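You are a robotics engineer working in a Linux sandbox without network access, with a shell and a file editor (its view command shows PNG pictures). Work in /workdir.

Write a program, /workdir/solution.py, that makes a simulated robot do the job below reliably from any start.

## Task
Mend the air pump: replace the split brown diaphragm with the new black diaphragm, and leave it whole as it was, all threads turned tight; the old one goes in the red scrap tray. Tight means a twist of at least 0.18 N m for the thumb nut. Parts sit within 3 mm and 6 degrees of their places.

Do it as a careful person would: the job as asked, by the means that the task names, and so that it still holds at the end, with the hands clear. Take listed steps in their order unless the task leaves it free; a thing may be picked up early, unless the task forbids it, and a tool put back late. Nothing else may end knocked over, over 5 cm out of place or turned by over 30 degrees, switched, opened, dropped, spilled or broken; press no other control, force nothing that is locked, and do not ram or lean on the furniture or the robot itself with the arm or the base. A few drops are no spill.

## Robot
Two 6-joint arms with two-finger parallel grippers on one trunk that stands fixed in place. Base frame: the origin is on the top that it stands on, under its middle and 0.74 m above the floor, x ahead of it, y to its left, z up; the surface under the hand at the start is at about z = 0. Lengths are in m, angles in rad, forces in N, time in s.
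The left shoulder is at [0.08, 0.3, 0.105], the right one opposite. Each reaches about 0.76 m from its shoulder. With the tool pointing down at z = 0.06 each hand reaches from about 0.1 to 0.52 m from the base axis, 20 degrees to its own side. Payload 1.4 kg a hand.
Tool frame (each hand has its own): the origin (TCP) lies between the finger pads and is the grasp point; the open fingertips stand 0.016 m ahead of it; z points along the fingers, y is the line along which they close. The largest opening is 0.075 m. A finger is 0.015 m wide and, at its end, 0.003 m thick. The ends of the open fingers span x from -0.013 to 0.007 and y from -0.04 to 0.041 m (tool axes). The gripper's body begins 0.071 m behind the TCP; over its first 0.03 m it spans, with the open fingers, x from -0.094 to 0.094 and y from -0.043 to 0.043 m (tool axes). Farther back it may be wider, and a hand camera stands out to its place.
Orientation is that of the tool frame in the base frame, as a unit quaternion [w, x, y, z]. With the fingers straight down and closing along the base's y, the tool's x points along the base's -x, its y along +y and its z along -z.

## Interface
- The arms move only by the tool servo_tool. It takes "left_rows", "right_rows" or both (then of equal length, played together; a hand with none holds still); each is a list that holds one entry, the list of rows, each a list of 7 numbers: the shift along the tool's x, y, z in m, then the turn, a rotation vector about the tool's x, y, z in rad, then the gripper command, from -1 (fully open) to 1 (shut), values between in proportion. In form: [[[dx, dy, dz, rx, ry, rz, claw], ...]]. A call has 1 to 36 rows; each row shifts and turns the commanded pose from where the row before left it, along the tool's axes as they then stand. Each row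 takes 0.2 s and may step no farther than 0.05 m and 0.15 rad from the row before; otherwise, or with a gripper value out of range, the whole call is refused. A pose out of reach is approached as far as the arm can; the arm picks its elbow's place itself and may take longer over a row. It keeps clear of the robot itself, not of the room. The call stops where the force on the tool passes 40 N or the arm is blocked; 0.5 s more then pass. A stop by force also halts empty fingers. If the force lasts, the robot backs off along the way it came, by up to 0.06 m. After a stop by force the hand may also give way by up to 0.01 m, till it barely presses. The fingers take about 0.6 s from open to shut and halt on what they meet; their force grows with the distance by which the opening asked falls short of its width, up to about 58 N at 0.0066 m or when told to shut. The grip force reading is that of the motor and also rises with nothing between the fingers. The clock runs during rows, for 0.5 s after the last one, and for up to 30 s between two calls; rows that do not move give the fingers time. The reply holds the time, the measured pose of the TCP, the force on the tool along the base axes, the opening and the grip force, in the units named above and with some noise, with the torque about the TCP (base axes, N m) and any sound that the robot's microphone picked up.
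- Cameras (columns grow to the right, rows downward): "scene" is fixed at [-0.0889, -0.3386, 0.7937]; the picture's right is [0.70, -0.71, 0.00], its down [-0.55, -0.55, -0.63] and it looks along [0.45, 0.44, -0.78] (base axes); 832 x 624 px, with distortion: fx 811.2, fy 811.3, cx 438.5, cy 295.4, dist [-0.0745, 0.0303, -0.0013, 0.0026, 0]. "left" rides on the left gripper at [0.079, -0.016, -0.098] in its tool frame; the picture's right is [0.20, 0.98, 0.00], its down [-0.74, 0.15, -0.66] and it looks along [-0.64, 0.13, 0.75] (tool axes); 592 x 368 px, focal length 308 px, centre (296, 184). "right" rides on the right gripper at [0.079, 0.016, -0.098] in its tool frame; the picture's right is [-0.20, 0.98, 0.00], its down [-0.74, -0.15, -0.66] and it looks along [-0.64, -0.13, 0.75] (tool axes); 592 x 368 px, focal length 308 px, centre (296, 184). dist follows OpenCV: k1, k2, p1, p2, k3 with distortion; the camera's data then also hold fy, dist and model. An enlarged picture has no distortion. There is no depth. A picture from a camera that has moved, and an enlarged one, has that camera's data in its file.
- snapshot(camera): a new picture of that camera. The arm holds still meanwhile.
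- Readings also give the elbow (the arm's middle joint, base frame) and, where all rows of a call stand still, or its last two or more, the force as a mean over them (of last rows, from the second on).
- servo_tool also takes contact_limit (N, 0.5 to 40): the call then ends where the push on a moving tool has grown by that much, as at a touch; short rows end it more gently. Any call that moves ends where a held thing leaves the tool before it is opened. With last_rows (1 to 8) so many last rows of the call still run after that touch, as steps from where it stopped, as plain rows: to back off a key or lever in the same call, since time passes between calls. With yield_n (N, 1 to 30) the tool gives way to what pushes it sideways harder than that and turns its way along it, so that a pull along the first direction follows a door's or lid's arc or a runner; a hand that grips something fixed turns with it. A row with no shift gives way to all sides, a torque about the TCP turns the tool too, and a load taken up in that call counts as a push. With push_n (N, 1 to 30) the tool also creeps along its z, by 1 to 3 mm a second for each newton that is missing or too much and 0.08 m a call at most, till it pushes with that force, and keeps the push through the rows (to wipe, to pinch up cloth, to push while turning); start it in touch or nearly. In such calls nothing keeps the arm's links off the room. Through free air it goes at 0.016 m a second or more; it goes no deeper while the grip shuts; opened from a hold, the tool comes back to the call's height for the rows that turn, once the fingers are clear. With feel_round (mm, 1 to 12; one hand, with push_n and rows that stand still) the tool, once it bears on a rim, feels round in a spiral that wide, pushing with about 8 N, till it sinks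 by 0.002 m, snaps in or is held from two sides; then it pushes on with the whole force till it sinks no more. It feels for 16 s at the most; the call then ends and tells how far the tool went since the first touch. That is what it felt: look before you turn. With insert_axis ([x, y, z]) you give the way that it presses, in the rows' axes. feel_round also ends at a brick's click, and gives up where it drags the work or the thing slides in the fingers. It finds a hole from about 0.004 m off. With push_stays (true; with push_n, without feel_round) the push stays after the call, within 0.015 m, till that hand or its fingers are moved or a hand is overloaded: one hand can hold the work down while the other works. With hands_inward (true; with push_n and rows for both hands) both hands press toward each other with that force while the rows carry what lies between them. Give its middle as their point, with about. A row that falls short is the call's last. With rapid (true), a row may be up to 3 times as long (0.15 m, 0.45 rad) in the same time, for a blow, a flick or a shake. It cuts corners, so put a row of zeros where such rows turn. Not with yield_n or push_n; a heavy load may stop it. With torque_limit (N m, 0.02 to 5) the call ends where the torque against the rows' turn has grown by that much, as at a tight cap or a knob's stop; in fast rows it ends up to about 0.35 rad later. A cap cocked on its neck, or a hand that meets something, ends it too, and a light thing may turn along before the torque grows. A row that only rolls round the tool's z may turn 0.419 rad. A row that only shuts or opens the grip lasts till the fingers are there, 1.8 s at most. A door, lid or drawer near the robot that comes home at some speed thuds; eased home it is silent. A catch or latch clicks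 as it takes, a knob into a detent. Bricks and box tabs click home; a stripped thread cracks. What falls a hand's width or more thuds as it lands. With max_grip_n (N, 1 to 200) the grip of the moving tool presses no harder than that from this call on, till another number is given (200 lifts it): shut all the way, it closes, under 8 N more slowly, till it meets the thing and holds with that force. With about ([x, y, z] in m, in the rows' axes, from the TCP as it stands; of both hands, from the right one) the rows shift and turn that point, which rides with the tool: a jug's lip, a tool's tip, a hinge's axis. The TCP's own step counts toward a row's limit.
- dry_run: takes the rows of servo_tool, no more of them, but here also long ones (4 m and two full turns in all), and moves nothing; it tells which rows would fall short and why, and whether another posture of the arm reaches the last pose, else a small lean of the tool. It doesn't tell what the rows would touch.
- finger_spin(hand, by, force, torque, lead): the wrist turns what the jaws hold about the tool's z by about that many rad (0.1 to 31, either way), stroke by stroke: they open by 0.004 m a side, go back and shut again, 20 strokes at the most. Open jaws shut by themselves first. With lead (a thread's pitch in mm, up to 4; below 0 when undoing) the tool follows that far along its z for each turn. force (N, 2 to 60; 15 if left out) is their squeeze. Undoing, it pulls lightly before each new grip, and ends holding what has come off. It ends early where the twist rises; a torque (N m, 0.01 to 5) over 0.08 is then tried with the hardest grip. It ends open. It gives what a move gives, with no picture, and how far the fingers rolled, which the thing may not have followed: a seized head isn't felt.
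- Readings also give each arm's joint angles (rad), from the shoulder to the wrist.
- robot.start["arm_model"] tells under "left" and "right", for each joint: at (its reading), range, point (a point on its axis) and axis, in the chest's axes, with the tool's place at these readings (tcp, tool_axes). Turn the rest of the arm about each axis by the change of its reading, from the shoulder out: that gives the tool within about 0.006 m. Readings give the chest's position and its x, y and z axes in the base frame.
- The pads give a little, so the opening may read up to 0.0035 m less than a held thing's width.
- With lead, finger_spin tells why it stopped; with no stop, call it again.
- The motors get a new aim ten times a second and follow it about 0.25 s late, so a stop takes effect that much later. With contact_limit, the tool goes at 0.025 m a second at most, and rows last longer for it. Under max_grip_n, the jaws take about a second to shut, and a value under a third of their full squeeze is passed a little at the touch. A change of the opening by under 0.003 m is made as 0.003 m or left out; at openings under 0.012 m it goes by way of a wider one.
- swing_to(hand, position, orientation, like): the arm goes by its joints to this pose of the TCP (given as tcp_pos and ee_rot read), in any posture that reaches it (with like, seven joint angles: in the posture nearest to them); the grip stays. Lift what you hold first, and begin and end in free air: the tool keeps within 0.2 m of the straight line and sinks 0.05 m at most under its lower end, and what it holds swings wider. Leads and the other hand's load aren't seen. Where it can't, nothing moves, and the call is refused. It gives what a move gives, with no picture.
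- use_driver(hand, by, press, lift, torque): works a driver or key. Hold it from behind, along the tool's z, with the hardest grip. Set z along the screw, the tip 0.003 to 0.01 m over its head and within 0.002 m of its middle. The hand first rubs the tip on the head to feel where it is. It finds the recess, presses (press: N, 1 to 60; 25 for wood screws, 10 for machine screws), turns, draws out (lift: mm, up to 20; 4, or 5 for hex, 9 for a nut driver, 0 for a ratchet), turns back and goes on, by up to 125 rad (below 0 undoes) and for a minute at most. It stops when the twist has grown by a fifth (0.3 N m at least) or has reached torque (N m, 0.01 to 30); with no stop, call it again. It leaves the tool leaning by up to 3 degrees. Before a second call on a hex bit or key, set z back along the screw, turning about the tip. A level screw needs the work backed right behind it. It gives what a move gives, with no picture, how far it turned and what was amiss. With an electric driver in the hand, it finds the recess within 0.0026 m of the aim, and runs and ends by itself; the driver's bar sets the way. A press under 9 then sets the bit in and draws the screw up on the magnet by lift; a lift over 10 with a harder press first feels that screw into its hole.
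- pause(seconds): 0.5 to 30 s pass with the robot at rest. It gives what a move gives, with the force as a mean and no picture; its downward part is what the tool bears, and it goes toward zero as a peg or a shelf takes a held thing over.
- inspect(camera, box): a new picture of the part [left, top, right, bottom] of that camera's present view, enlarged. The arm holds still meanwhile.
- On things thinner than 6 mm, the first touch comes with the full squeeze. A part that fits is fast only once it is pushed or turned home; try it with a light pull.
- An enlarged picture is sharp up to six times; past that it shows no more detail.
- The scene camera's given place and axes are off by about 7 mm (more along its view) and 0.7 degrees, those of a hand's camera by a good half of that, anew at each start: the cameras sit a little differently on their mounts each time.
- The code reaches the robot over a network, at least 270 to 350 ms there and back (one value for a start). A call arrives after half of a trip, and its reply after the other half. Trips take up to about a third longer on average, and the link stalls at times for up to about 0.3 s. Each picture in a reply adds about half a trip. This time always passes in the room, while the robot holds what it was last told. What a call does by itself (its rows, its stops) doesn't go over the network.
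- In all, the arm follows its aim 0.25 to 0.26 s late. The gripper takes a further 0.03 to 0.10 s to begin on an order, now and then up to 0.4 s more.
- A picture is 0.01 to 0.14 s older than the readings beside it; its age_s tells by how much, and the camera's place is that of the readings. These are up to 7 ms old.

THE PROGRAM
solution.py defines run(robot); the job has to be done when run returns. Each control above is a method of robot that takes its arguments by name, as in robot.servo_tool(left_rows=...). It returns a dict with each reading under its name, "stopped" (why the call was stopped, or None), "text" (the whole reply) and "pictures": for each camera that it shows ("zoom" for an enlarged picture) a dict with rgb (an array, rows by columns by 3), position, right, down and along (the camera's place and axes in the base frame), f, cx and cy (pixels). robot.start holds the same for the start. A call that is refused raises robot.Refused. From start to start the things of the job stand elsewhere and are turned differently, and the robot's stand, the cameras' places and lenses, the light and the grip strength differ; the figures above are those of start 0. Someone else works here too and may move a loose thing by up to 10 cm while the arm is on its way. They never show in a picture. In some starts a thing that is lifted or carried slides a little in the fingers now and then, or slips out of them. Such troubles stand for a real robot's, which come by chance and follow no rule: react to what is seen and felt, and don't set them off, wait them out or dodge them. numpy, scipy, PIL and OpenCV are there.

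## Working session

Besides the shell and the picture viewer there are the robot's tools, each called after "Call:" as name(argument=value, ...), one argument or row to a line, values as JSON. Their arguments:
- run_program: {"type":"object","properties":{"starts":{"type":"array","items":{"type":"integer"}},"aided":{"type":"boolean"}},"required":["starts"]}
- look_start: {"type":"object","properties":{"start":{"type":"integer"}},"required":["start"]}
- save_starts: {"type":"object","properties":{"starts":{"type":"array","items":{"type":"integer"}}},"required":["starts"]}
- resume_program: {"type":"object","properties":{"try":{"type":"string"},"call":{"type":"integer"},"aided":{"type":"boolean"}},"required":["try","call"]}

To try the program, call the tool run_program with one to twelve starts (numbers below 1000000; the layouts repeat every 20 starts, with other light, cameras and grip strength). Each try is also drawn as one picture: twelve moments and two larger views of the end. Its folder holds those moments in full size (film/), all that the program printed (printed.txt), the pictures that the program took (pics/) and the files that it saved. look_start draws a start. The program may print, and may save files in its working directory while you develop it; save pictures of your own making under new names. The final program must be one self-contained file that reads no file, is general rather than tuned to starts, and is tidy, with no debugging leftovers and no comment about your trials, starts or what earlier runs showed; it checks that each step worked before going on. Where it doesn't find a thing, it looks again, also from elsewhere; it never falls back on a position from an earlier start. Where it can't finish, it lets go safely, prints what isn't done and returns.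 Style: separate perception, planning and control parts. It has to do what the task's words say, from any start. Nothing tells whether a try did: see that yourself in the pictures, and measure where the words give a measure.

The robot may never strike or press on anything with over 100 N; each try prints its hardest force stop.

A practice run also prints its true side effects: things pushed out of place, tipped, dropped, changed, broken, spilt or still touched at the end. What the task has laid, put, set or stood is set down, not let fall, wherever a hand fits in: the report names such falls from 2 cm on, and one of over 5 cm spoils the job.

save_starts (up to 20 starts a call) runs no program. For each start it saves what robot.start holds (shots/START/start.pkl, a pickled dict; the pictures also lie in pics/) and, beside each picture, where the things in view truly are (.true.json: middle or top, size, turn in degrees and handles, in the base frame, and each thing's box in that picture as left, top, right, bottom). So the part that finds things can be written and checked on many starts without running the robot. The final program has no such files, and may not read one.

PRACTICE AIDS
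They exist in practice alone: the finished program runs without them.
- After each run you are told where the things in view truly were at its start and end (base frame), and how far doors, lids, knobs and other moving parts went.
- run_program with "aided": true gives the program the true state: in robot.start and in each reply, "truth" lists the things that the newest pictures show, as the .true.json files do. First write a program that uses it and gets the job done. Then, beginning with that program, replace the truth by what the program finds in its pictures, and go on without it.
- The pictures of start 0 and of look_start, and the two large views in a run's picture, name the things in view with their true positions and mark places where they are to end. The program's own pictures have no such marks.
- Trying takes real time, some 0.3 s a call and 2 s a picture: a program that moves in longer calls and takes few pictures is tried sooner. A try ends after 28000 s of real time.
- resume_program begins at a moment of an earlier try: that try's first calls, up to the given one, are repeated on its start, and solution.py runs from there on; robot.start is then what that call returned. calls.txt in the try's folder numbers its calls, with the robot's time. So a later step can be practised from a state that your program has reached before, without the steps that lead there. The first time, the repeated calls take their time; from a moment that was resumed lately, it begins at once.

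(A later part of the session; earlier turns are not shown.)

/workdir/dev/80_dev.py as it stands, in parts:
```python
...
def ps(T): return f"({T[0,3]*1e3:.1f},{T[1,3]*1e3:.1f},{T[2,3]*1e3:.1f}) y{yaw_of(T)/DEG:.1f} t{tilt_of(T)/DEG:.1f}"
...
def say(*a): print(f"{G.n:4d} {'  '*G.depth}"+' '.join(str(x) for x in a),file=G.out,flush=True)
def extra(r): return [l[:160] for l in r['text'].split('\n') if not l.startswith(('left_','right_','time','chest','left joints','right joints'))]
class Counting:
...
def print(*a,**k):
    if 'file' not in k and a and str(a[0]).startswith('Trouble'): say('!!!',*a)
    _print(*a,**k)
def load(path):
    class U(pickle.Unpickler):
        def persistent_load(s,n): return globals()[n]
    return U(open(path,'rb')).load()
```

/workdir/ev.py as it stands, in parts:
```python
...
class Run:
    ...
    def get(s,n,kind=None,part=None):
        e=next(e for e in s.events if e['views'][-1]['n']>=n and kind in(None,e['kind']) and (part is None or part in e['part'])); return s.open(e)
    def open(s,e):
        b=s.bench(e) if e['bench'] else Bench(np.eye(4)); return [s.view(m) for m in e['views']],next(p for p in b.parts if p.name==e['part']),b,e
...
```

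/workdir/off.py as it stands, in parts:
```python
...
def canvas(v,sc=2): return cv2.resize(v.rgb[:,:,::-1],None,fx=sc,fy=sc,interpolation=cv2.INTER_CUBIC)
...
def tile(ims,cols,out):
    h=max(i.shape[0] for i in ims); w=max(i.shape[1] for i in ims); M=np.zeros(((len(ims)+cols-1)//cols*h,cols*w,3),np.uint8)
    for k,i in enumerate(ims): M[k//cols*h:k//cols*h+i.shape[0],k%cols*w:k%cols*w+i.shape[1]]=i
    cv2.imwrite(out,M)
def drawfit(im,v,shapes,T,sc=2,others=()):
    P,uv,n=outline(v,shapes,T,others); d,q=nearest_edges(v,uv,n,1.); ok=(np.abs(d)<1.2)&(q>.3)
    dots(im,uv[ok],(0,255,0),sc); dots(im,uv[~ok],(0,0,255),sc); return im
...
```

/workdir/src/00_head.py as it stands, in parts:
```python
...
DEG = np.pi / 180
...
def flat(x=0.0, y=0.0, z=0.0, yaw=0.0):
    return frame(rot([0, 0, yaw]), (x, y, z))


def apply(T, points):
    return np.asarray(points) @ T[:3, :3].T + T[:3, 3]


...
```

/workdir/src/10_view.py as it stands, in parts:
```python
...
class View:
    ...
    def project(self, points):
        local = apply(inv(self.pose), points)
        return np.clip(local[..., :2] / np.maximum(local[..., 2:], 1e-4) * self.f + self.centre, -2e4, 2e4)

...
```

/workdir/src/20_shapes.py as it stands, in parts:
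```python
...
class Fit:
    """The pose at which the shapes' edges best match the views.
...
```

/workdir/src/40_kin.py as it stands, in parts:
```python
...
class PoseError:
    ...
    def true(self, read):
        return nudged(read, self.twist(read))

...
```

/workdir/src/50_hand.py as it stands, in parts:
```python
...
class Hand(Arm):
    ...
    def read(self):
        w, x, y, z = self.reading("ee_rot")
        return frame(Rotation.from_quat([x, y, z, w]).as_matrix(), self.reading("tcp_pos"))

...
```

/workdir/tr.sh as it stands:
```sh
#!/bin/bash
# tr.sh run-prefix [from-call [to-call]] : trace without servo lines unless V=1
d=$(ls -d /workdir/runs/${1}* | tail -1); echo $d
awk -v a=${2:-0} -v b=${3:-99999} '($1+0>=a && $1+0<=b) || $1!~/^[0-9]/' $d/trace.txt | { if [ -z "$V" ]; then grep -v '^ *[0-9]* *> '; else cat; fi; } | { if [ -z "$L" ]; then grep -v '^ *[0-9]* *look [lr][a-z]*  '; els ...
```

```bash
cd /workdir && W=170 V=1 L=1 ./tr.sh 039_start4 471 490 | grep -v -E 'confirm pump L0.[5-9]' | head -50
```

```text
/workdir/runs/039_start4
 471 seated lever L0.99 S0.83 n345 [-0.5 0.3 -0.8 0.2 6.1 0.2]
 471 === STEP 7 put back the cover real 867s cpu 62s
 471 fetch cover
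 471 plan_transfer cover left -> transfer right c1.2 reach c0.7 (376.6,-100.8,9.0) y-93.4 t0.0 tool[86.6 -6. 0.] 
 471 pick cover transfer right c1.2 reach c0.7 (376.6,-100.8,9.0) y-93.4 t0.0 tool[86.6 -6. 0.]
 472 > l 25r [285.6 301.2 172.6] F [0.7 0.5 0.7] Mz -0.03 gap 33.5 
 472 approach right cover (376.6,-101.7,38.0) y-93.4 t174.0
 473 > r 23r [379.3 -98.1 94.2] F [-0.5 0.2 0.8] Mz -0.01 gap 74.4 
 474 look right [378.3 -103.3 93.1] [86.1 -6.1 -0.4] innov [0.2 -0.7 0.4 -0.2 -0. -0.] grey [5.06 0.06 -0.11]
 474 confirm cover L0.78 S0.98 n139 v0.68 (377.2,-100.7,9.0) y-93.3 t0.0 d [0.6 0.1 0.2]
 475 > r 3r [378.2 -96.3 62.5] F [3.3 2.2 2.2] Mz 0.0 gap 74.4 
 476 look right [376.5 -101.8 59.3] [86.4 -6.3 -0.1] innov [-0.9 -0.2 -2.1 0.1 0.1 -0.1] grey [5.18 0.06 -0.11]
 476 confirm cover L0.81 S0.97 n176 v0.75 (376.5,-100.9,9.0) y-93.4 t0.0 d [-0.7 -0.2 -0.2]
 477 > r 2r [376.6 -95.8 39.4] F [1.7 1.2 1.] Mz -0.01 gap 74.4 
 478 look right [375.3 -101.2 37.1] [86.7 -6. 0.] innov [-0.8 0.3 -0.3 -0.1 -0.1 -0.1] grey [5.08 0.06 -0.11]
 478 confirm cover L0.77 S0.92 n186 v0.82 (376.3,-100.9,9.0) y-93.5 t0.0 d [-0.2 0. -0.1]
 479 > r 1r max_grip_n=20 [375.8 -95.9 36.5] F [-0.6 0.2 0.4] Mz 0.01 gap 55.8 
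 480 look right [374.8 -101. 34.3] [86.7 -5.7 0.4] innov [-0.2 -0. -0.1 -0.1 -0. 0.] grey [5.12 0.06 -0.11]
 481 > r 5r [375.5 -96.9 62.2] F [-0.8 -0.5 -1.7] Mz -0.03 gap 55.8 
 482 look right [374.6 -101.9 60.2] [86.8 -5.2 1.1] innov [-0. -0.1 0.1 -0.2 0.2 0.1] grey [5.01 0.06 -0.11]
 482 held cover gap55.8 [2.3 -0.1 25.1] L0.70 S0.92 n168 [-0. -0. 0.6 -0.3] | slip L0.70 S0.93 n170 [-0. -0. 0.7 -0.3]
 482 reach_for right -> reach c0.5 (277.4,30.9,31.0) y-106.0 t0.0 tool[74.1 -5.5 0.3] 
 482 engage right cover reach c0.5 (277.4,30.9,31.0) y-106.0 t0.0 tool[74.1 -5.5 0.3]
 482 line_up right cover reach c0.5 (277.4,30.9,31.0) y-106.0 t0.0 tool[74.1 -5.5 0.3]
 483 > r 14r [294. 17.8 131.1] F [0.1 -1.8 -1.3] Mz 0.04 gap 43.7 stopped in row 11 (right hand): the held thing left the tool; the commanded pose is now the measured one
 483 !!! Trouble: the right hand was held up (stopped in row 11 (right hand): the held thing left the tool; the commanded pose is now the measured one).
 483 make_safe 
 483 find_lost 
 483 fetch cover
 483 reach_for right -> reach c0.5 (277.4,30.9,31.0) y-106.0 t0.0 tool[74.1 -5.5 0.3] 
 483 engage right cover reach c0.5 (277.4,30.9,31.0) y-106.0 t0.0 tool[74.1 -5.5 0.3]
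 483 line_up right cover reach c0.5 (277.4,30.9,31.0) y-106.0 t0.0 tool[74.1 -5.5 0.3]
 484 > r 3r [274.4 35.9 114.6] F [-1.9 -3.1 -0.7] Mz 0.07 gap 13.6 
 485 look right [277. 29.5 110.9] [73.9 -5.3 0.2] innov [-0.1 -0.6 0.6 -0.2 -0. -0.2] grey [5.16 0.06 -0.11]
 486 held cover gap13.6 [2.3 -0.1 25.1] L0.08 S0.14 n41 BAD [0. -0.2 -0.2 -0.3] | slip L0.26 S0.11 n47 BAD [-0.8 0.2 2.4 19.7]
 486 search pump -> None 
 486 !!! Trouble: the pump is not to be seen where it was.
 486 make_safe 
 487 > r 2r [275.1 35.5 126.6] F [-1.7 -2.5 -1.1] Mz 0.01 gap 0.0 
 487 !!! Trouble: the cover has slipped out of the right hand.
 487 make_safe 
 487 find_lost 
 488 overview True (306.0,84.3,0.0) y-93.6 t0.0 [5.07 0.02 -0.09]
 488 search cover -> None 
 489 > r 15r [290.4 -299.3 177.8] F [-0.6 -0.1 -0.4] Mz 0.01 gap 0.0 
 490 overview True (306.0,84.3,0.0) y-93.6 t0.0 [5.07 0.02 -0.09]
 490 search cover -> L0.93 S0.90 n108 v0.98 (327.7,-19.3,9.0) y79.1 t0.0 
 490 fetch cover
 490 plan_transfer cover right -> None 
```

View /workdir/runs/039_start4/film.png

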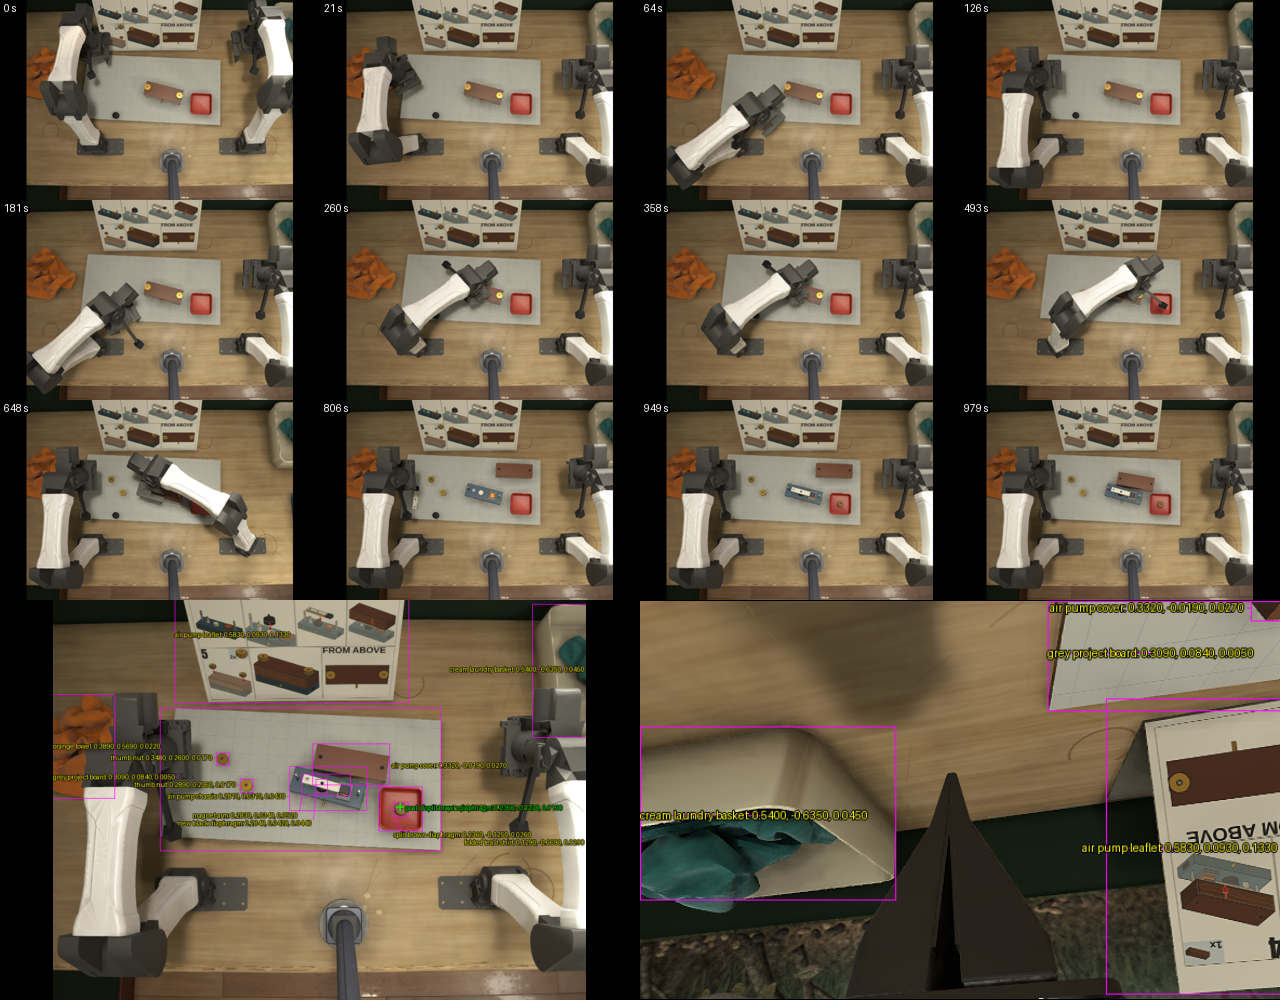

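```bash
cd /workdir && W=150 ./tr.sh 039_start4 358 471 | grep -v -E 'confirm pump L0.[5-9]' | cut -c1-150 | head -90
```

```text
/workdir/runs/039_start4
 358 confirm lever L0.50 S0.89 n172 v1.00 (267.7,326.0,9.0) y-3.7 t0.0 d [1.4 -1.2 -0.]
 358 === STEP 4 pull off the old diaphragm and put it in the scrap tray real 669s cpu 42s
 358 pull_off 
 362 fits_both hold right [12. -13. 22.] [161.2 7.4 -29.1] transfer left c1.0 reach c0.0 (280.2,42.9,31.0) y74.3 t0.0 tool[74.3 20. -0.] -> True 
 362 hold_down hold right [12. -13. 22.] [161.2 7.4 -29.1]
 373 approach left old diaphragm (281.8,46.9,49.4) y-105.7 t160.0
 375 seated old diaphragm L0.99 S0.80 n79 [0. -0.1 1.3 -0.1 0.2 0.]
 377 seated old diaphragm L0.99 S0.82 n93 [-0.1 -0.2 0.5 0. 0.1 -0.]
 380 seated old diaphragm L0.99 S0.77 n98 [-0.1 -0.2 0.1 0.1 -0.1 0.]
 395 fetch old diaphragm
 395 reach_for left -> reach c1.0 (232.8,-127.7,13.0) y177.6 t0.0 tool[177.4 20.2 0.2] 
 395 set_down left reach c1.0 (232.8,-127.7,13.0) y177.6 t0.0 tool[177.4 20.2 0.2] 0.03
 398 held old diaphragm gap27.0 [-4.3 -0. 18.5] L0.97 S0.66 n70 [0.3 0.3 1.2 0.2] | slip L0.96 S0.67 n70 [2.5 0.1 -0.9 -1.5]
 398 confirm scrap tray L0.83 S0.45 n173 v0.72 (233.2,-127.0,9.0) y-93.5 t0.0 d [0.3 0.6 -1.2]
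 398 search scrap tray -> L0.84 S0.43 n167 v0.72 (233.2,-127.1,9.0) y86.4 t0.0 
 404 confirm old diaphragm L0.98 S0.87 n93 v0.93 (232.7,-124.4,13.0) y177.6 t0.0 d [-0.1 3.3 0.]
 404 === STEP 5 push on the new diaphragm real 765s cpu 53s
 404 fetch new diaphragm
 404 plan_transfer new diaphragm left -> transfer left c0.3 reach c0.3 (189.2,235.9,9.0) y15.0 t0.0 tool[15. -0. -0.] 
 404 pick new diaphragm transfer left c0.3 reach c0.3 (189.2,235.9,9.0) y15.0 t0.0 tool[15. -0. -0.]
 404 approach left new diaphragm (189.2,235.9,27.0) y-165.0 t180.0
 407 confirm new diaphragm L0.76 S0.77 n82 v1.00 (189.4,235.9,9.0) y0.0 t0.0 d [0.2 0. 0.]
 409 confirm new diaphragm L0.61 S0.79 n95 v1.00 (189.4,235.9,9.0) y0.0 t0.0 d [0. -0.1 0.]
 411 confirm new diaphragm L0.56 S0.68 n88 v1.00 (189.5,235.9,9.0) y0.0 t0.0 d [0.1 -0. 0.]
 415 held new diaphragm gap16.1 [-0.7 0. 17.7] L0.83 S0.65 n61 [0.1 0.2 1.2 0.5] | slip L0.83 S0.56 n53 [0.3 0.1 0.5 2.5]
 415 reach_for left -> reach c0.0 (280.5,42.9,31.0) y-135.5 t0.0 tool[-135.3 -0.4 -0.2] 
 415 engage left new diaphragm reach c0.0 (280.5,42.9,31.0) y-135.5 t0.0 tool[-135.3 -0.4 -0.2]
 415 line_up left new diaphragm reach c0.0 (280.5,42.9,31.0) y-135.5 t0.0 tool[-135.3 -0.4 -0.2]
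 419 held new diaphragm gap16.1 [-0.7 0. 17.7] L0.78 S0.48 n171 [0.2 0.3 0.5 2.1] | slip L0.78 S0.50 n181 [0.3 0.3 1.5 -1.2]
 422 held new diaphragm gap26.7 [-0.7 0. 17.7] L0.70 S0.46 n176 [-0. 0.3 1. 0.7] | slip L0.70 S0.57 n224 [-0. 0.3 1.7 -1.3]
 422 = -> (-12.0,-0.0,22.0) y-30.0 t0.0 [1.3s]
 428 held new diaphragm gap27.3 [-1.1 0.4 19.4] L0.79 S0.38 n39 [0.2 0.1 0.3 0.2] | slip L0.80 S0.41 n41 [1.2 -0.1 -1. 0.]
 428 = -> (280.6,42.7,31.0) y-135.7 t0.0 [2.1s]
 429 push_home left new diaphragm
 434 let_go left new diaphragm
 439 seated new diaphragm L0.98 S0.51 n271 [0.3 -0.2 -0.6 -0.3 -0.6 -0.]
 439 === STEP 6 put back the lever real 823s cpu 58s
 439 fetch lever
 439 plan_transfer lever left -> transfer left c0.6 reach c0.0 (267.7,326.0,9.0) y-3.7 t0.0 tool[-3.7 0. 0.] 
 439 pick lever transfer left c0.6 reach c0.0 (267.7,326.0,9.0) y-3.7 t0.0 tool[-3.7 0. 0.]
 439 approach left lever (282.7,325.1,27.0) y176.3 t180.0
 442 confirm lever L0.62 S0.86 n128 v1.00 (267.5,326.0,9.0) y-3.5 t0.0 d [-0.3 -0. 0.2]
 444 confirm lever L0.45 S0.86 n174 v1.00 (267.7,326.1,9.0) y-3.7 t0.0 d [0.2 0. -0.2]
 446 confirm lever L0.36 S0.84 n200 v1.00 (267.6,326.1,9.0) y-3.7 t0.0 d [-0. 0.1 0.]
 450 held lever gap17.4 [15.7 0. 17.4] L0.59 S0.88 n133 [0.2 -0. 0.2 0.1] | slip L0.59 S0.90 n134 [0.7 -0.1 -0.6 0.6]
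 450 reach_for left -> reach c0.6 (278.2,33.8,47.0) y-105.7 t0.0 tool[-105.4 -0.1 -0.3] 
 450 engage left lever reach c0.6 (278.2,33.8,47.0) y-105.7 t0.0 tool[-105.4 -0.1 -0.3]
 450 line_up left lever reach c0.6 (278.2,33.8,47.0) y-105.7 t0.0 tool[-105.4 -0.1 -0.3]
 454 held lever gap17.4 [15.7 0. 17.4] L0.53 S0.88 n282 [0.2 -0.2 0.8 1.] | slip L0.54 S0.89 n286 [0.6 -0.2 0. 1.7]
 460 held lever gap17.4 [15.7 0. 17.4] L0.52 S0.87 n278 [0.3 -0.1 0.3 0.6] | slip L0.52 S0.86 n277 [0.6 -0.2 -0.5 1.1]
 460 = -> (-3.0,0.0,38.0) y0.0 t0.0 [1.2s]
 466 = -> (278.1,33.8,47.0) y-105.8 t0.0 [1.8s]
 467 let_go left lever
 471 seated lever L0.99 S0.83 n345 [-0.5 0.3 -0.8 0.2 6.1 0.2]
 471 === STEP 7 put back the cover real 867s cpu 62s
 471 fetch cover
 471 plan_transfer cover left -> transfer right c1.2 reach c0.7 (376.6,-100.8,9.0) y-93.4 t0.0 tool[86.6 -6. 0.] 
 471 pick cover transfer right c1.2 reach c0.7 (376.6,-100.8,9.0) y-93.4 t0.0 tool[86.6 -6. 0.]
```

```bash
cd /workdir
W=150 V=1 ./tr.sh 039_start0 318 342 | grep -v -E 'confirm pump L0.[5-9]' | head -40; W=150 V=1 L=1 ./tr.sh 039_start11 323 357 | grep -v -E 'confirm pump L0.[5-9]' | head -52
```

```text
/workdir/runs/039_start0
 318 > l 3r [316. 83.8 70.1] F [0.4 -0.3 2.4] Mz 0.01 gap 45.0 
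 319 > l 1r [313.2 84.5 68.] F [1.1 -1.4 -0.4] Mz 0.0 gap 45.0 
 320 > l 1r [313.9 84.4 70.5] F [-0.3 0.3 -1.6] Mz 0.02 gap 45.0 
 321 seated old diaphragm L0.99 S0.71 n80 [-0.1 -0.2 0.7 0. 0.1 -0.]
 322 > l 2r [315.6 83.3 53.] F [1.2 -0.6 0.8] Mz -0.03 gap 45.0 
 323 > l 1r [314.1 85.2 48.9] F [-5.5 0.9 -0.4] Mz -0.03 gap 45.0 
 324 seated old diaphragm L0.99 S0.74 n93 [-0.2 -0.1 0.8 0. -0.1 0.]
 325 > l 1r max_grip_n=45 [314.6 84.8 48.7] F [-2.7 0.2 -0.3] Mz 0.02 gap 27.0 
 326 > r 7r [294.3 46.4 39.1] F [-1.7 -0.2 10.7] Mz 0.0 gap 0.0 
 327 > l 5r [314.6 83.6 55.4] F [-1.9 1. -3.8] Mz 0.06 gap 27.0 ['heard: pop']
 328 > l 4r [314.1 84.8 55.] F [1.1 -0.7 0.4] Mz -0.02 gap 27.0 
 329 > r 11r [295.5 48.4 41.3] F [0.1 -0.2 2.5] Mz -0.02 gap 0.0 
 330 > l 4r [312.9 85.2 91.8] F [-1.3 0.3 -1.6] Mz 0.02 gap 27.0 
 331 > l 22r [287.7 302.8 181.4] F [0.5 -0.3 0.8] Mz -0.03 gap 27.0 
 332 > r 3r [294.6 45.3 62.7] F [0.4 0.7 -0.5] Mz 0.01 gap 0.0 
 333 > r 1r [296.2 48.2 71.5] F [0.3 -0.2 0.6] Mz -0.05 gap 0.0 
 334 > r 36r [302.8 -282. 162.3] F [-0.8 0.3 -1.] Mz 0.02 gap 0.0 
 335 > r 5r [289.8 -297. 168.2] F [0.3 1. 0.6] Mz 0.01 gap 0.0 
 336 > r 1r [289. -297.2 168.3] F [0.3 0.2 0.] Mz 0.03 gap 75.0 
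 336 fetch old diaphragm
 336 reach_for left -> reach c1.3 (285.8,-187.0,13.0) y178.7 t0.0 tool[178.9 19.9 0.] 
 336 set_down left reach c1.3 (285.8,-187.0,13.0) y178.7 t0.0 tool[178.9 19.9 0.] 0.03
 337 > l 36r [334.9 -125.1 139.8] F [-3.3 6.8 -2.5] Mz -0.01 gap 27.0 
 338 > l 8r [284.5 -186.2 114.3] F [-0.6 2.1 -1.8] Mz -0.02 gap 27.0 ['left hand out of reach, approached as far as the arm can: row 6 (row 6: the arm
 338 !!! Trouble: the left hand was held up (it fell short).
 338 make_safe 
 339 > l 1r [284.7 -185.4 122.3] F [-1.2 5.5 -1.6] Mz 0.01 gap 27.0 
 339 find_lost 
 339 fetch old diaphragm
 339 reach_for left -> reach c1.3 (285.8,-187.0,13.0) y178.7 t0.0 tool[178.9 19.9 0.] 
 339 set_down left reach c1.3 (285.8,-187.0,13.0) y178.7 t0.0 tool[178.9 19.9 0.] 0.03
 340 > l 4r [284.2 -184.8 116.1] F [-1.6 10.4 -3.1] Mz -0.07 gap 27.0 ['left hand out of reach, approached as far as the arm can: row 1 (row 1: the ar
 340 !!! Trouble: the left hand was held up (it fell short).
 340 make_safe 
 341 > l 1r [283.6 -184.2 122.9] F [0.1 3.7 -1.2] Mz -0.02 gap 27.0 
 341 find_lost 
 341 fetch old diaphragm
 341 reach_for left -> reach c1.3 (285.8,-187.0,13.0) y178.7 t0.0 tool[178.9 19.9 0.] 
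 341 set_down left reach c1.3 (285.8,-187.0,13.0) y178.7 t0.0 tool[178.9 19.9 0.] 0.03
/workdir/runs/039_start11
 323 look right [444.3 -189.1 56.8] [121.5 0.8 -0.1] innov [-0.4 -0.6 -0. -0.2 -0.2 0.2] grey [5.02 0.07 -0.09]
 323 confirm lever L0.75 S0.88 n159 v1.00 (451.7,-202.5,9.0) y121.0 t0.0 d [0.4 -1.9 -0.2]
 323 === STEP 4 pull off the old diaphragm and put it in the scrap tray real 600s cpu 34s
 323 pull_off 
 324 > l 1r [284.1 298.9 177.5] F [0.5 1.2 0.] Mz 0.0 gap 44.0 
 325 > r 24r [284.9 -303.9 181.1] F [0.3 0.1 0.7] Mz 0.03 gap 34.4 
 326 > r 1r [284.9 -303.7 181.2] F [0.9 1.1 0.9] Mz -0.01 gap 44.4 
 327 > dry right hand would fall short: row 13, 14, 15, 16, 17, 18, 19, 20, 21, 22 (row 13: the arm would meet the other 
 327 fits_both hold left [-33. -18. 22.] [-101.3 12.1 53.1] transfer right c0.0 reach c0.0 (318.1,-153.4,31.0) y-31.4 t0.0 tool[-31.4 -0. 0.] -> False
 328 > dry every row is in reach
 328 fits_both hold left [-33. -18. 22.] [-103.9 -18.2 64.6] transfer right c0.0 reach c0.0 (318.1,-153.4,31.0) y-46.4 t0.0 tool[-46.4 -0. 0.] -> True
 328 hold_down hold left [-33. -18. 22.] [-103.9 -18.2 64.6]
 329 > l 1r max_grip_n=10 [284.1 298.9 177.5] F [0.3 0.3 0.2] Mz -0.01 gap 0.0 
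 330 > l 22r [272. -149.5 108.2] F [0. -2.5 2.1] Mz 0.0 gap 0.0 
 331 look left [277.5 -138.6 92.9] [-104.1 -18.7 64.2] innov [-1.4 0.7 -0.3 -0. 0.1 -0.2] grey [5.37 0.01 -0.02]
 332 > l 3r [271.8 -148.8 74.8] F [-0.4 0.9 1.] Mz 0.0 gap 0.0 
 333 look left [277.9 -137.1 59.7] [-104.1 -18. 65.3] innov [-0.6 0.9 -0.6 0.1 -0.5 0.2] grey [5.3 -0. -0.01]
 334 > l 2r [272.4 -150.9 59.7] F [0.2 -0.7 1.2] Mz -0.01 gap 0.0 
 335 > l 1r [273.9 -151.7 60.4] F [-0.3 0. -0.2] Mz 0.02 gap 0.0 
 336 look left [278.6 -140.2 44.7] [-103.6 -18.1 64.5] innov [-1.6 -0.1 -1.3 0.1 0.3 -0.1] grey [5.25 -0.01 -0.01]
 337 > l 1r [274.3 -151.7 60.6] F [-0.5 -0.1 0.1] Mz 0.03 gap 0.0 
 338 > l 3r [274.7 -152.5 58.5] F [-0.9 0. 1.6] Mz 0.03 gap 0.0 
 339 > l 6r [273.9 -152.8 55.4] F [0.6 -1.2 4.6] Mz 0.0 gap 0.0 
 339 approach right old diaphragm (319.3,-155.0,49.0) y133.8 t180.0
 340 > r 16r [322.5 -157.8 102.1] F [0.6 -0.3 1.] Mz 0.04 gap 44.4 
 341 look right [319.4 -157.3 102.] [-46.3 -0. 0.2] innov [0.9 -1.1 0.5 0. 0.1 -0.2] grey [5.12 0.07 -0.08]
 341 seated old diaphragm L0.99 S0.74 n75 [0.1 -0.1 1. -0.1 -0.2 -0.]
 342 > r 3r [321.9 -154. 70.9] F [-1.7 -1.1 0.3] Mz 0.01 gap 44.4 
 343 look right [318.3 -153.3 70.8] [-46.3 0.1 0.] innov [-0.8 0.1 -0.2 -0. 0. -0.] grey [5.14 0.07 -0.08]
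 343 seated old diaphragm L0.98 S0.74 n82 [0.1 -0.1 0.7 0.1 0.2 0.]
 344 > r 2r [321.2 -154. 50.] F [0.5 -0.6 1.] Mz 0.0 gap 44.4 
 345 look right [317. -153.7 49.6] [-46.3 0.1 -0.] innov [-1.3 -0.4 -0.6 -0. 0.1 -0.] grey [5.11 0.07 -0.08]
 345 seated old diaphragm L0.97 S0.65 n79 [0.1 -0. 0.6 -0. 0.5 -0.]
 346 > r 1r max_grip_n=45 [320.5 -153.4 49.4] F [-1.7 -0.8 0.4] Mz -0.04 gap 26.3 
 347 > l 7r [273.4 -153.4 53.7] F [-1.5 0.3 11.7] Mz -0.01 gap 0.0 
 348 > r 4r [320.4 -152.7 50.] F [-1.2 -1.2 -5.4] Mz 0.02 gap 26.3 
 349 > l 5r [272.9 -153.3 52.7] F [0.4 -1.2 14.2] Mz -0.03 gap 0.0 ['heard: pop']
 350 > r 3r [322.9 -148.7 60.6] F [0.3 -0.1 0.5] Mz 0.02 gap 26.3 
 351 > r 5r [323.6 -149.5 57.9] F [-0.7 -1. 6.8] Mz 0.01 gap 26.3 
 351 !!! Trouble: the old diaphragm does not come off.
 351 make_safe 
 352 > l 13r [274.8 -152.8 57.] F [-0.8 -0.9 2.3] Mz 0.07 gap 0.0 
 353 > r 4r [323.3 -149.3 58.7] F [-0.4 -1. -0.2] Mz -0.02 gap 26.3 
 354 > r 1r [323.9 -148.9 57.9] F [0.5 -0.2 0.7] Mz 0.02 gap 42.2 
 355 > r 6r [322.9 -149. 108.9] F [-2.4 -0.9 -2.2] Mz 0.04 gap 42.2 
 356 > l 8r [275.2 -152.1 123.7] F [-0.2 0.7 -2.1] Mz 0.0 gap 0.0 
 356 find_lost 
 356 pull_off 
 356 !!! Trouble: there is no clear way for the left hand.
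 356 make_safe 
 357 > l 1r [275.2 -152.6 131.2] F [0.8 -0.5 -1.9] Mz 0.04 gap 0.0 
```

```bash
cd /workdir && grep -h 'out of reach' runs/039_start0/trace.txt | head -2 | cut -c80-400; sed -i 's/return \[l\[:160\] for l/return [l[:260] for l/' dev/80_dev.py; python3 - <<'E'
exec(open('ev.py').read())
ims=[]
r=Run('039_start4')
for n,k in ((85,'search'),(398,'confirm')):
    vs,p,b,e=r.get(n,k,'tray'); v=vs[0]; T=flat(.2328,-.1277,.009,-92.4*DEG); f=Fit(vs,p.shapes,T,[.003,.003,0,0,0,.04]); T=f.pose
    sc=3; im=drawfit(canvas(v,sc),v,p.shapes,T,sc); c=(v.project(apply(T,[0,0,.01]))*sc).astype(int); print(v.file,ps(T))
    ims.append(im[max(0,c[1]-350):c[1]+350,max(0,c[0]-400):c[0]+400])
tile(ims,2,'v/a.png')
E
V=1 ./tr.sh 039_start4 398 404 | grep '> '
```

```text
ft hand out of reach, approached as far as the arm can: row 6 (row 6: the arm would meet the other arm; short by 0.015 m and 0.035 rad)']
ft hand out of reach, approached as far as the arm can: row 1 (row 1: the arm would meet the other arm; short by 0.008 m and 0.017 rad)']
/workdir/runs/039_start4/pics/109_right.png (233.1,-127.4,9.0) y-93.3 t0.0
/workdir/runs/039_start4/pics/446_left.png (233.2,-127.0,9.0) y-93.5 t0.0
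 398 search scrap tray -> L0.84 S0.43 n167 v0.72 (233.2,-127.1,9.0) y86.4 t0.0 
 399 > l 3r [242.5 -121.3 41.8] F [0.7 0.5 0.2] Mz 0.0 gap 27.0 
 400 > l 2r [242.5 -121.6 35.3] F [0.3 -0.4 2.2] Mz 0.04 gap 27.0 
 401 > l 1r [242.6 -122.1 34.7] F [-1.3 2. -0.2] Mz 0.02 gap 44.0 
 402 > l 3r [243.1 -119.3 61.] F [0.4 -2. -1.] Mz 0.02 gap 44.0 
 403 > l 1r [243.7 -121.3 66.9] F [0.7 -5.1 -0.3] Mz 0.04 gap 44.0 
 404 plan_transfer new diaphragm left -> transfer left c0.3 reach c0.3 (189.2,235.9,9.0) y15.0 t0.0 tool[15. -0. -0.] 
```

View /workdir/v/a.png

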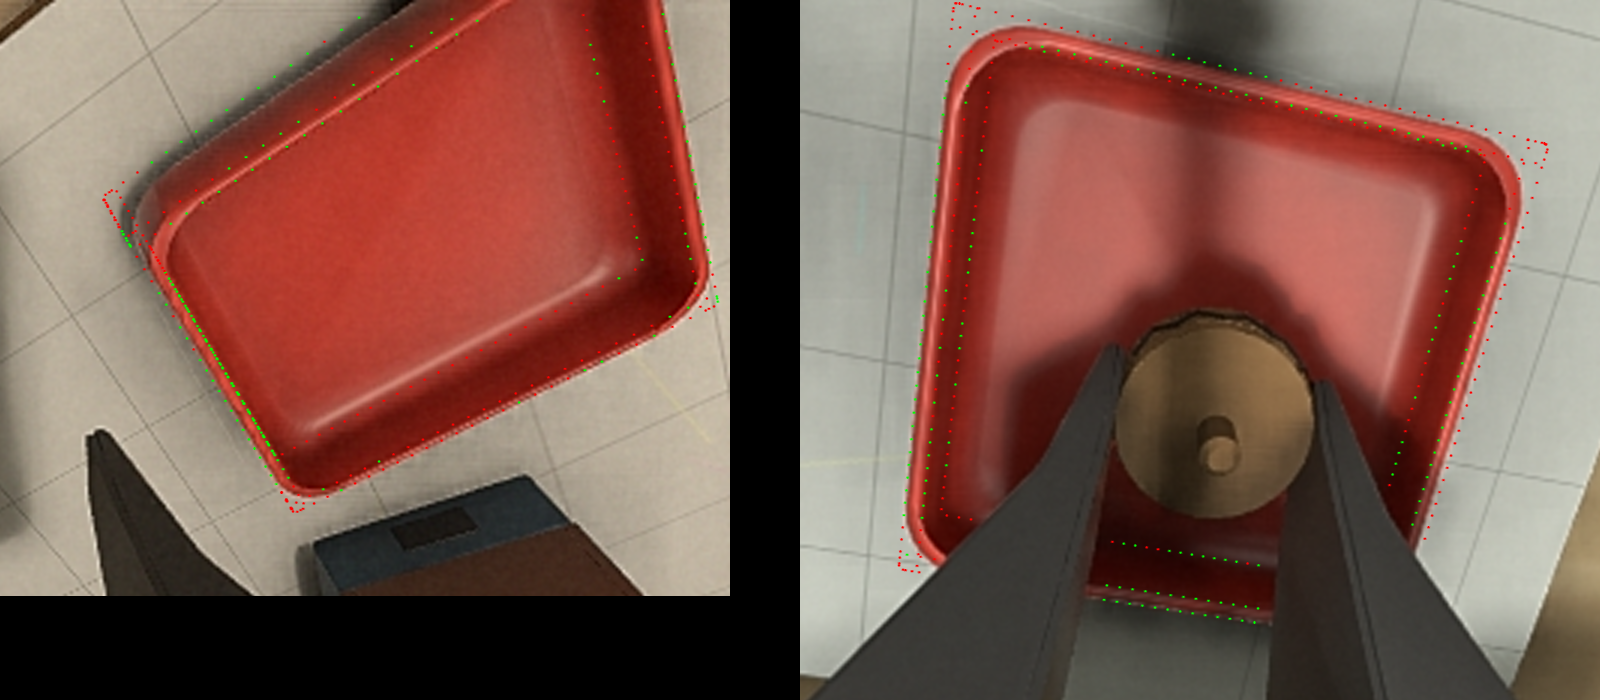

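```bash
cd /workdir && cat t32.py | head -40; python3 - <<'E'
import json,pickle
for s in (5,6,11,13):
    for c in('left','right','scene'):
        for t in json.load(open(f'shots/{s}/pics/000_{c}.true.json'))['things']:
            if 'new' in t['name'] or 'board' in t['name'] and c=='scene': print(s,c,{k:v for k,v in t.items() if k!='box'})
st=pickle.load(open('shots/13/start.pkl','rb')); print(st['arm_model']['left']); print(st.keys())
E
```

```text
__name__='x'
exec(open('t15.py').read().split('INNER=')[0])
def world(s):
    d=things(s); f=Fake(pickle.load(open(f'shots/{s}/start.pkl','rb'))); H=[Hand(f,k) for k in('left','right')]
    b=d['grey project board']; bench=Bench(flat(*b['centre'][:2],0,b['yaw']*DEG)); c=d['air pump chassis']; bench.pump.pose=flat(*c['centre'][:2],.009,c['yaw']*DEG)
    t=d.get('red scrap tray'); bench.tray.pose=flat(*t['centre'][:2],.009,t['yaw']*DEG) if t else bench.board@flat(.215,-.06,.009)
    n=d.get('new black diaphragm')
    if n:
        tl=n['tilt']*DEG; bench.new.pose=bench.new.resting(*n['centre'][:2],.009 if tl==0 else 0,np.pi if tl<1 else n['yaw']*DEG,tl)
    else: bench.new.pose=bench.board@flat(-.2,-.08,.009)
    return H,bench
if sys.argv[0]=='t32.py':
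  for s in (0,5,9,12,13):
    H,bench=world(s)
    for p in bench.nuts+[bench.cover,bench.lever]: p.sits=None
    for a,b in(H,H[::-1]):
        t=time.time(); pu=list(pulls(a,bench.old,bench.pose_of(bench.old),surroundings(bench,H,bench.old))); t1=time.time()
        ho=list(holds(b,bench.pump.pose,surroundings(bench,H))) if pu else []
        import collections
        print(s,a.side,len(pu),len(ho),round(t1-t,1),round(time.time()-t1,1),dict(collections.Counter(tuple((h.spot*1e3).astype(int).tolist()[:2]) for h in ho)))
5 left {'name': 'new black diaphragm', 'centre': [0.163, 0.25, 0.018], 'size': [0.028, 0.028, 0.026], 'yaw': 80.0, 'tilt': 26, 'foot_top_z': [-0.001, 0.036]}
5 right {'name': 'new black diaphragm', 'centre': [0.163, 0.25, 0.018], 'size': [0.028, 0.028, 0.026], 'yaw': 80.0, 'tilt': 26, 'foot_top_z': [-0.001, 0.036]}
5 scene {'name': 'new black diaphragm', 'centre': [0.163, 0.25, 0.018], 'size': [0.028, 0.028, 0.026], 'yaw': 80.0, 'tilt': 26, 'foot_top_z': [-0.001, 0.036]}
5 scene {'name': 'grey project board', 'centre': [0.32, 0.1, 0.005], 'size': [0.6, 0.29, 0.009], 'yaw': -90.0, 'tilt': 0, 'foot_top_z': [0.0, 0.009]}
6 left {'name': 'new black diaphragm', 'centre': [0.209, 0.207, 0.018], 'size': [0.028, 0.028, 0.026], 'yaw': 157.0, 'tilt': 30, 'foot_top_z': [-0.002, 0.038]}
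6 right {'name': 'new black diaphragm', 'centre': [0.209, 0.207, 0.018], 'size': [0.028, 0.028, 0.026], 'yaw': 157.0, 'tilt': 30, 'foot_top_z': [-0.002, 0.038]}
6 scene {'name': 'new black diaphragm', 'centre': [0.209, 0.207, 0.018], 'size': [0.028, 0.028, 0.026], 'yaw': 157.0, 'tilt': 30, 'foot_top_z': [-0.002, 0.038]}
6 scene {'name': 'grey project board', 'centre': [0.361, 0.041, 0.005], 'size': [0.6, 0.29, 0.009], 'yaw': -91.0, 'tilt': 0, 'foot_top_z': [0.0, 0.009]}
11 left {'name': 'new black diaphragm', 'centre': [0.19, 0.05, 0.01], 'size': [0.028, 0.028, 0.026], 'yaw': 97.0, 'tilt': 131, 'foot_top_z': [-0.012, 0.031]}
11 right {'name': 'new black diaphragm', 'centre': [0.19, 0.05, 0.01], 'size': [0.028, 0.028, 0.026], 'yaw': 97.0, 'tilt': 131, 'foot_top_z': [-0.012, 0.031]}
11 scene {'name': 'new black diaphragm', 'centre': [0.19, 0.05, 0.01], 'size': [0.028, 0.028, 0.026], 'yaw': 97.0, 'tilt': 131, 'foot_top_z': [-0.012, 0.031]}
11 scene {'name': 'grey project board', 'centre': [0.37, -0.115, 0.005], 'size': [0.6, 0.29, 0.009], 'yaw': -89.0, 'tilt': 0, 'foot_top_z': [0.0, 0.009]}
13 left {'name': 'new black diaphragm', 'centre': [0.144, 0.306, 0.01], 'size': [0.028, 0.028, 0.026], 'yaw': -122.0, 'tilt': 131, 'foot_top_z': [-0.014, 0.033]}
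13 right {'name': 'new black diaphragm', 'centre': [0.144, 0.306, 0.01], 'size': [0.028, 0.028, 0.026], 'yaw': -122.0, 'tilt': 131, 'foot_top_z': [-0.014, 0.033]}
13 scene {'name': 'new black diaphragm', 'centre': [0.144, 0.306, 0.01], 'size': [0.028, 0.028, 0.026], 'yaw': -122.0, 'tilt': 131, 'foot_top_z': [-0.014, 0.033]}
13 scene {'name': 'grey project board', 'centre': [0.31, 0.101, 0.005], 'size': [0.6, 0.29, 0.009], 'yaw': -93.0, 'tilt': 0, 'foot_top_z': [0.0, 0.009]}
{'at': [0.0075, 0.44925, 0.00017, 1.35385, 1.35839, 1.56783, 0.00576], 'range': [[-2.58309, 3.01942], [-1.53589, 2.05949], [0.0, 0.0], [0.03491, 3.05433], [-1.53589, 1.53589], [0.03491, 3.10669], [-2.05949, 2.05949]], 'point': [[0.06, 0.3, -0.0409], [0.08, 0.2998, 0.0], [0.08, 0.2998, 0.0], [0.1946, 0.299, 0.2378], [0.4469, 0.2971, 0.2399], [0.4849, 0.2968, 0.1651], [0.4447, 0.297, 0.1306]], 'axis': [[0.0, 0.0, -1.0], [0.0074, 1.0, 0.0], [0.0, 0.0, 0.0], [0.0074, 1.0, 0.0], [0.0074, 1.0, 0.0], [0.9998, -0.0074, -0.0198], [0.0199, 0.0029, 0.9998]], 'slides': [False, False, False, False, False, False, False], 'tcp': [0.3981, 0.2967, 0.0005], 'tool_axes': [[-0.9998, 0.0017, 0.0199], [0.0016, 1.0, -0.0029], [-0.0199, -0.0029, -0.9998]]}
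dict_keys(['stopped', 'text', 'time', 'left_tcp_pos', 'left_ee_rot', 'left_ft_force', 'left_wrist_torque', 'left_finger_gap', 'left_gripper_force', 'left_joint angles', 'left_elbow', 'right_tcp_pos', 'right_ee_rot', 'right_ft_force', 'right_wrist_torque', 'right_finger_gap', 'right_gripper_force', 'right_joint angles', 'right_elbow', 'chest position', 'chest axes', 'pictures', 'arm_model'])
```

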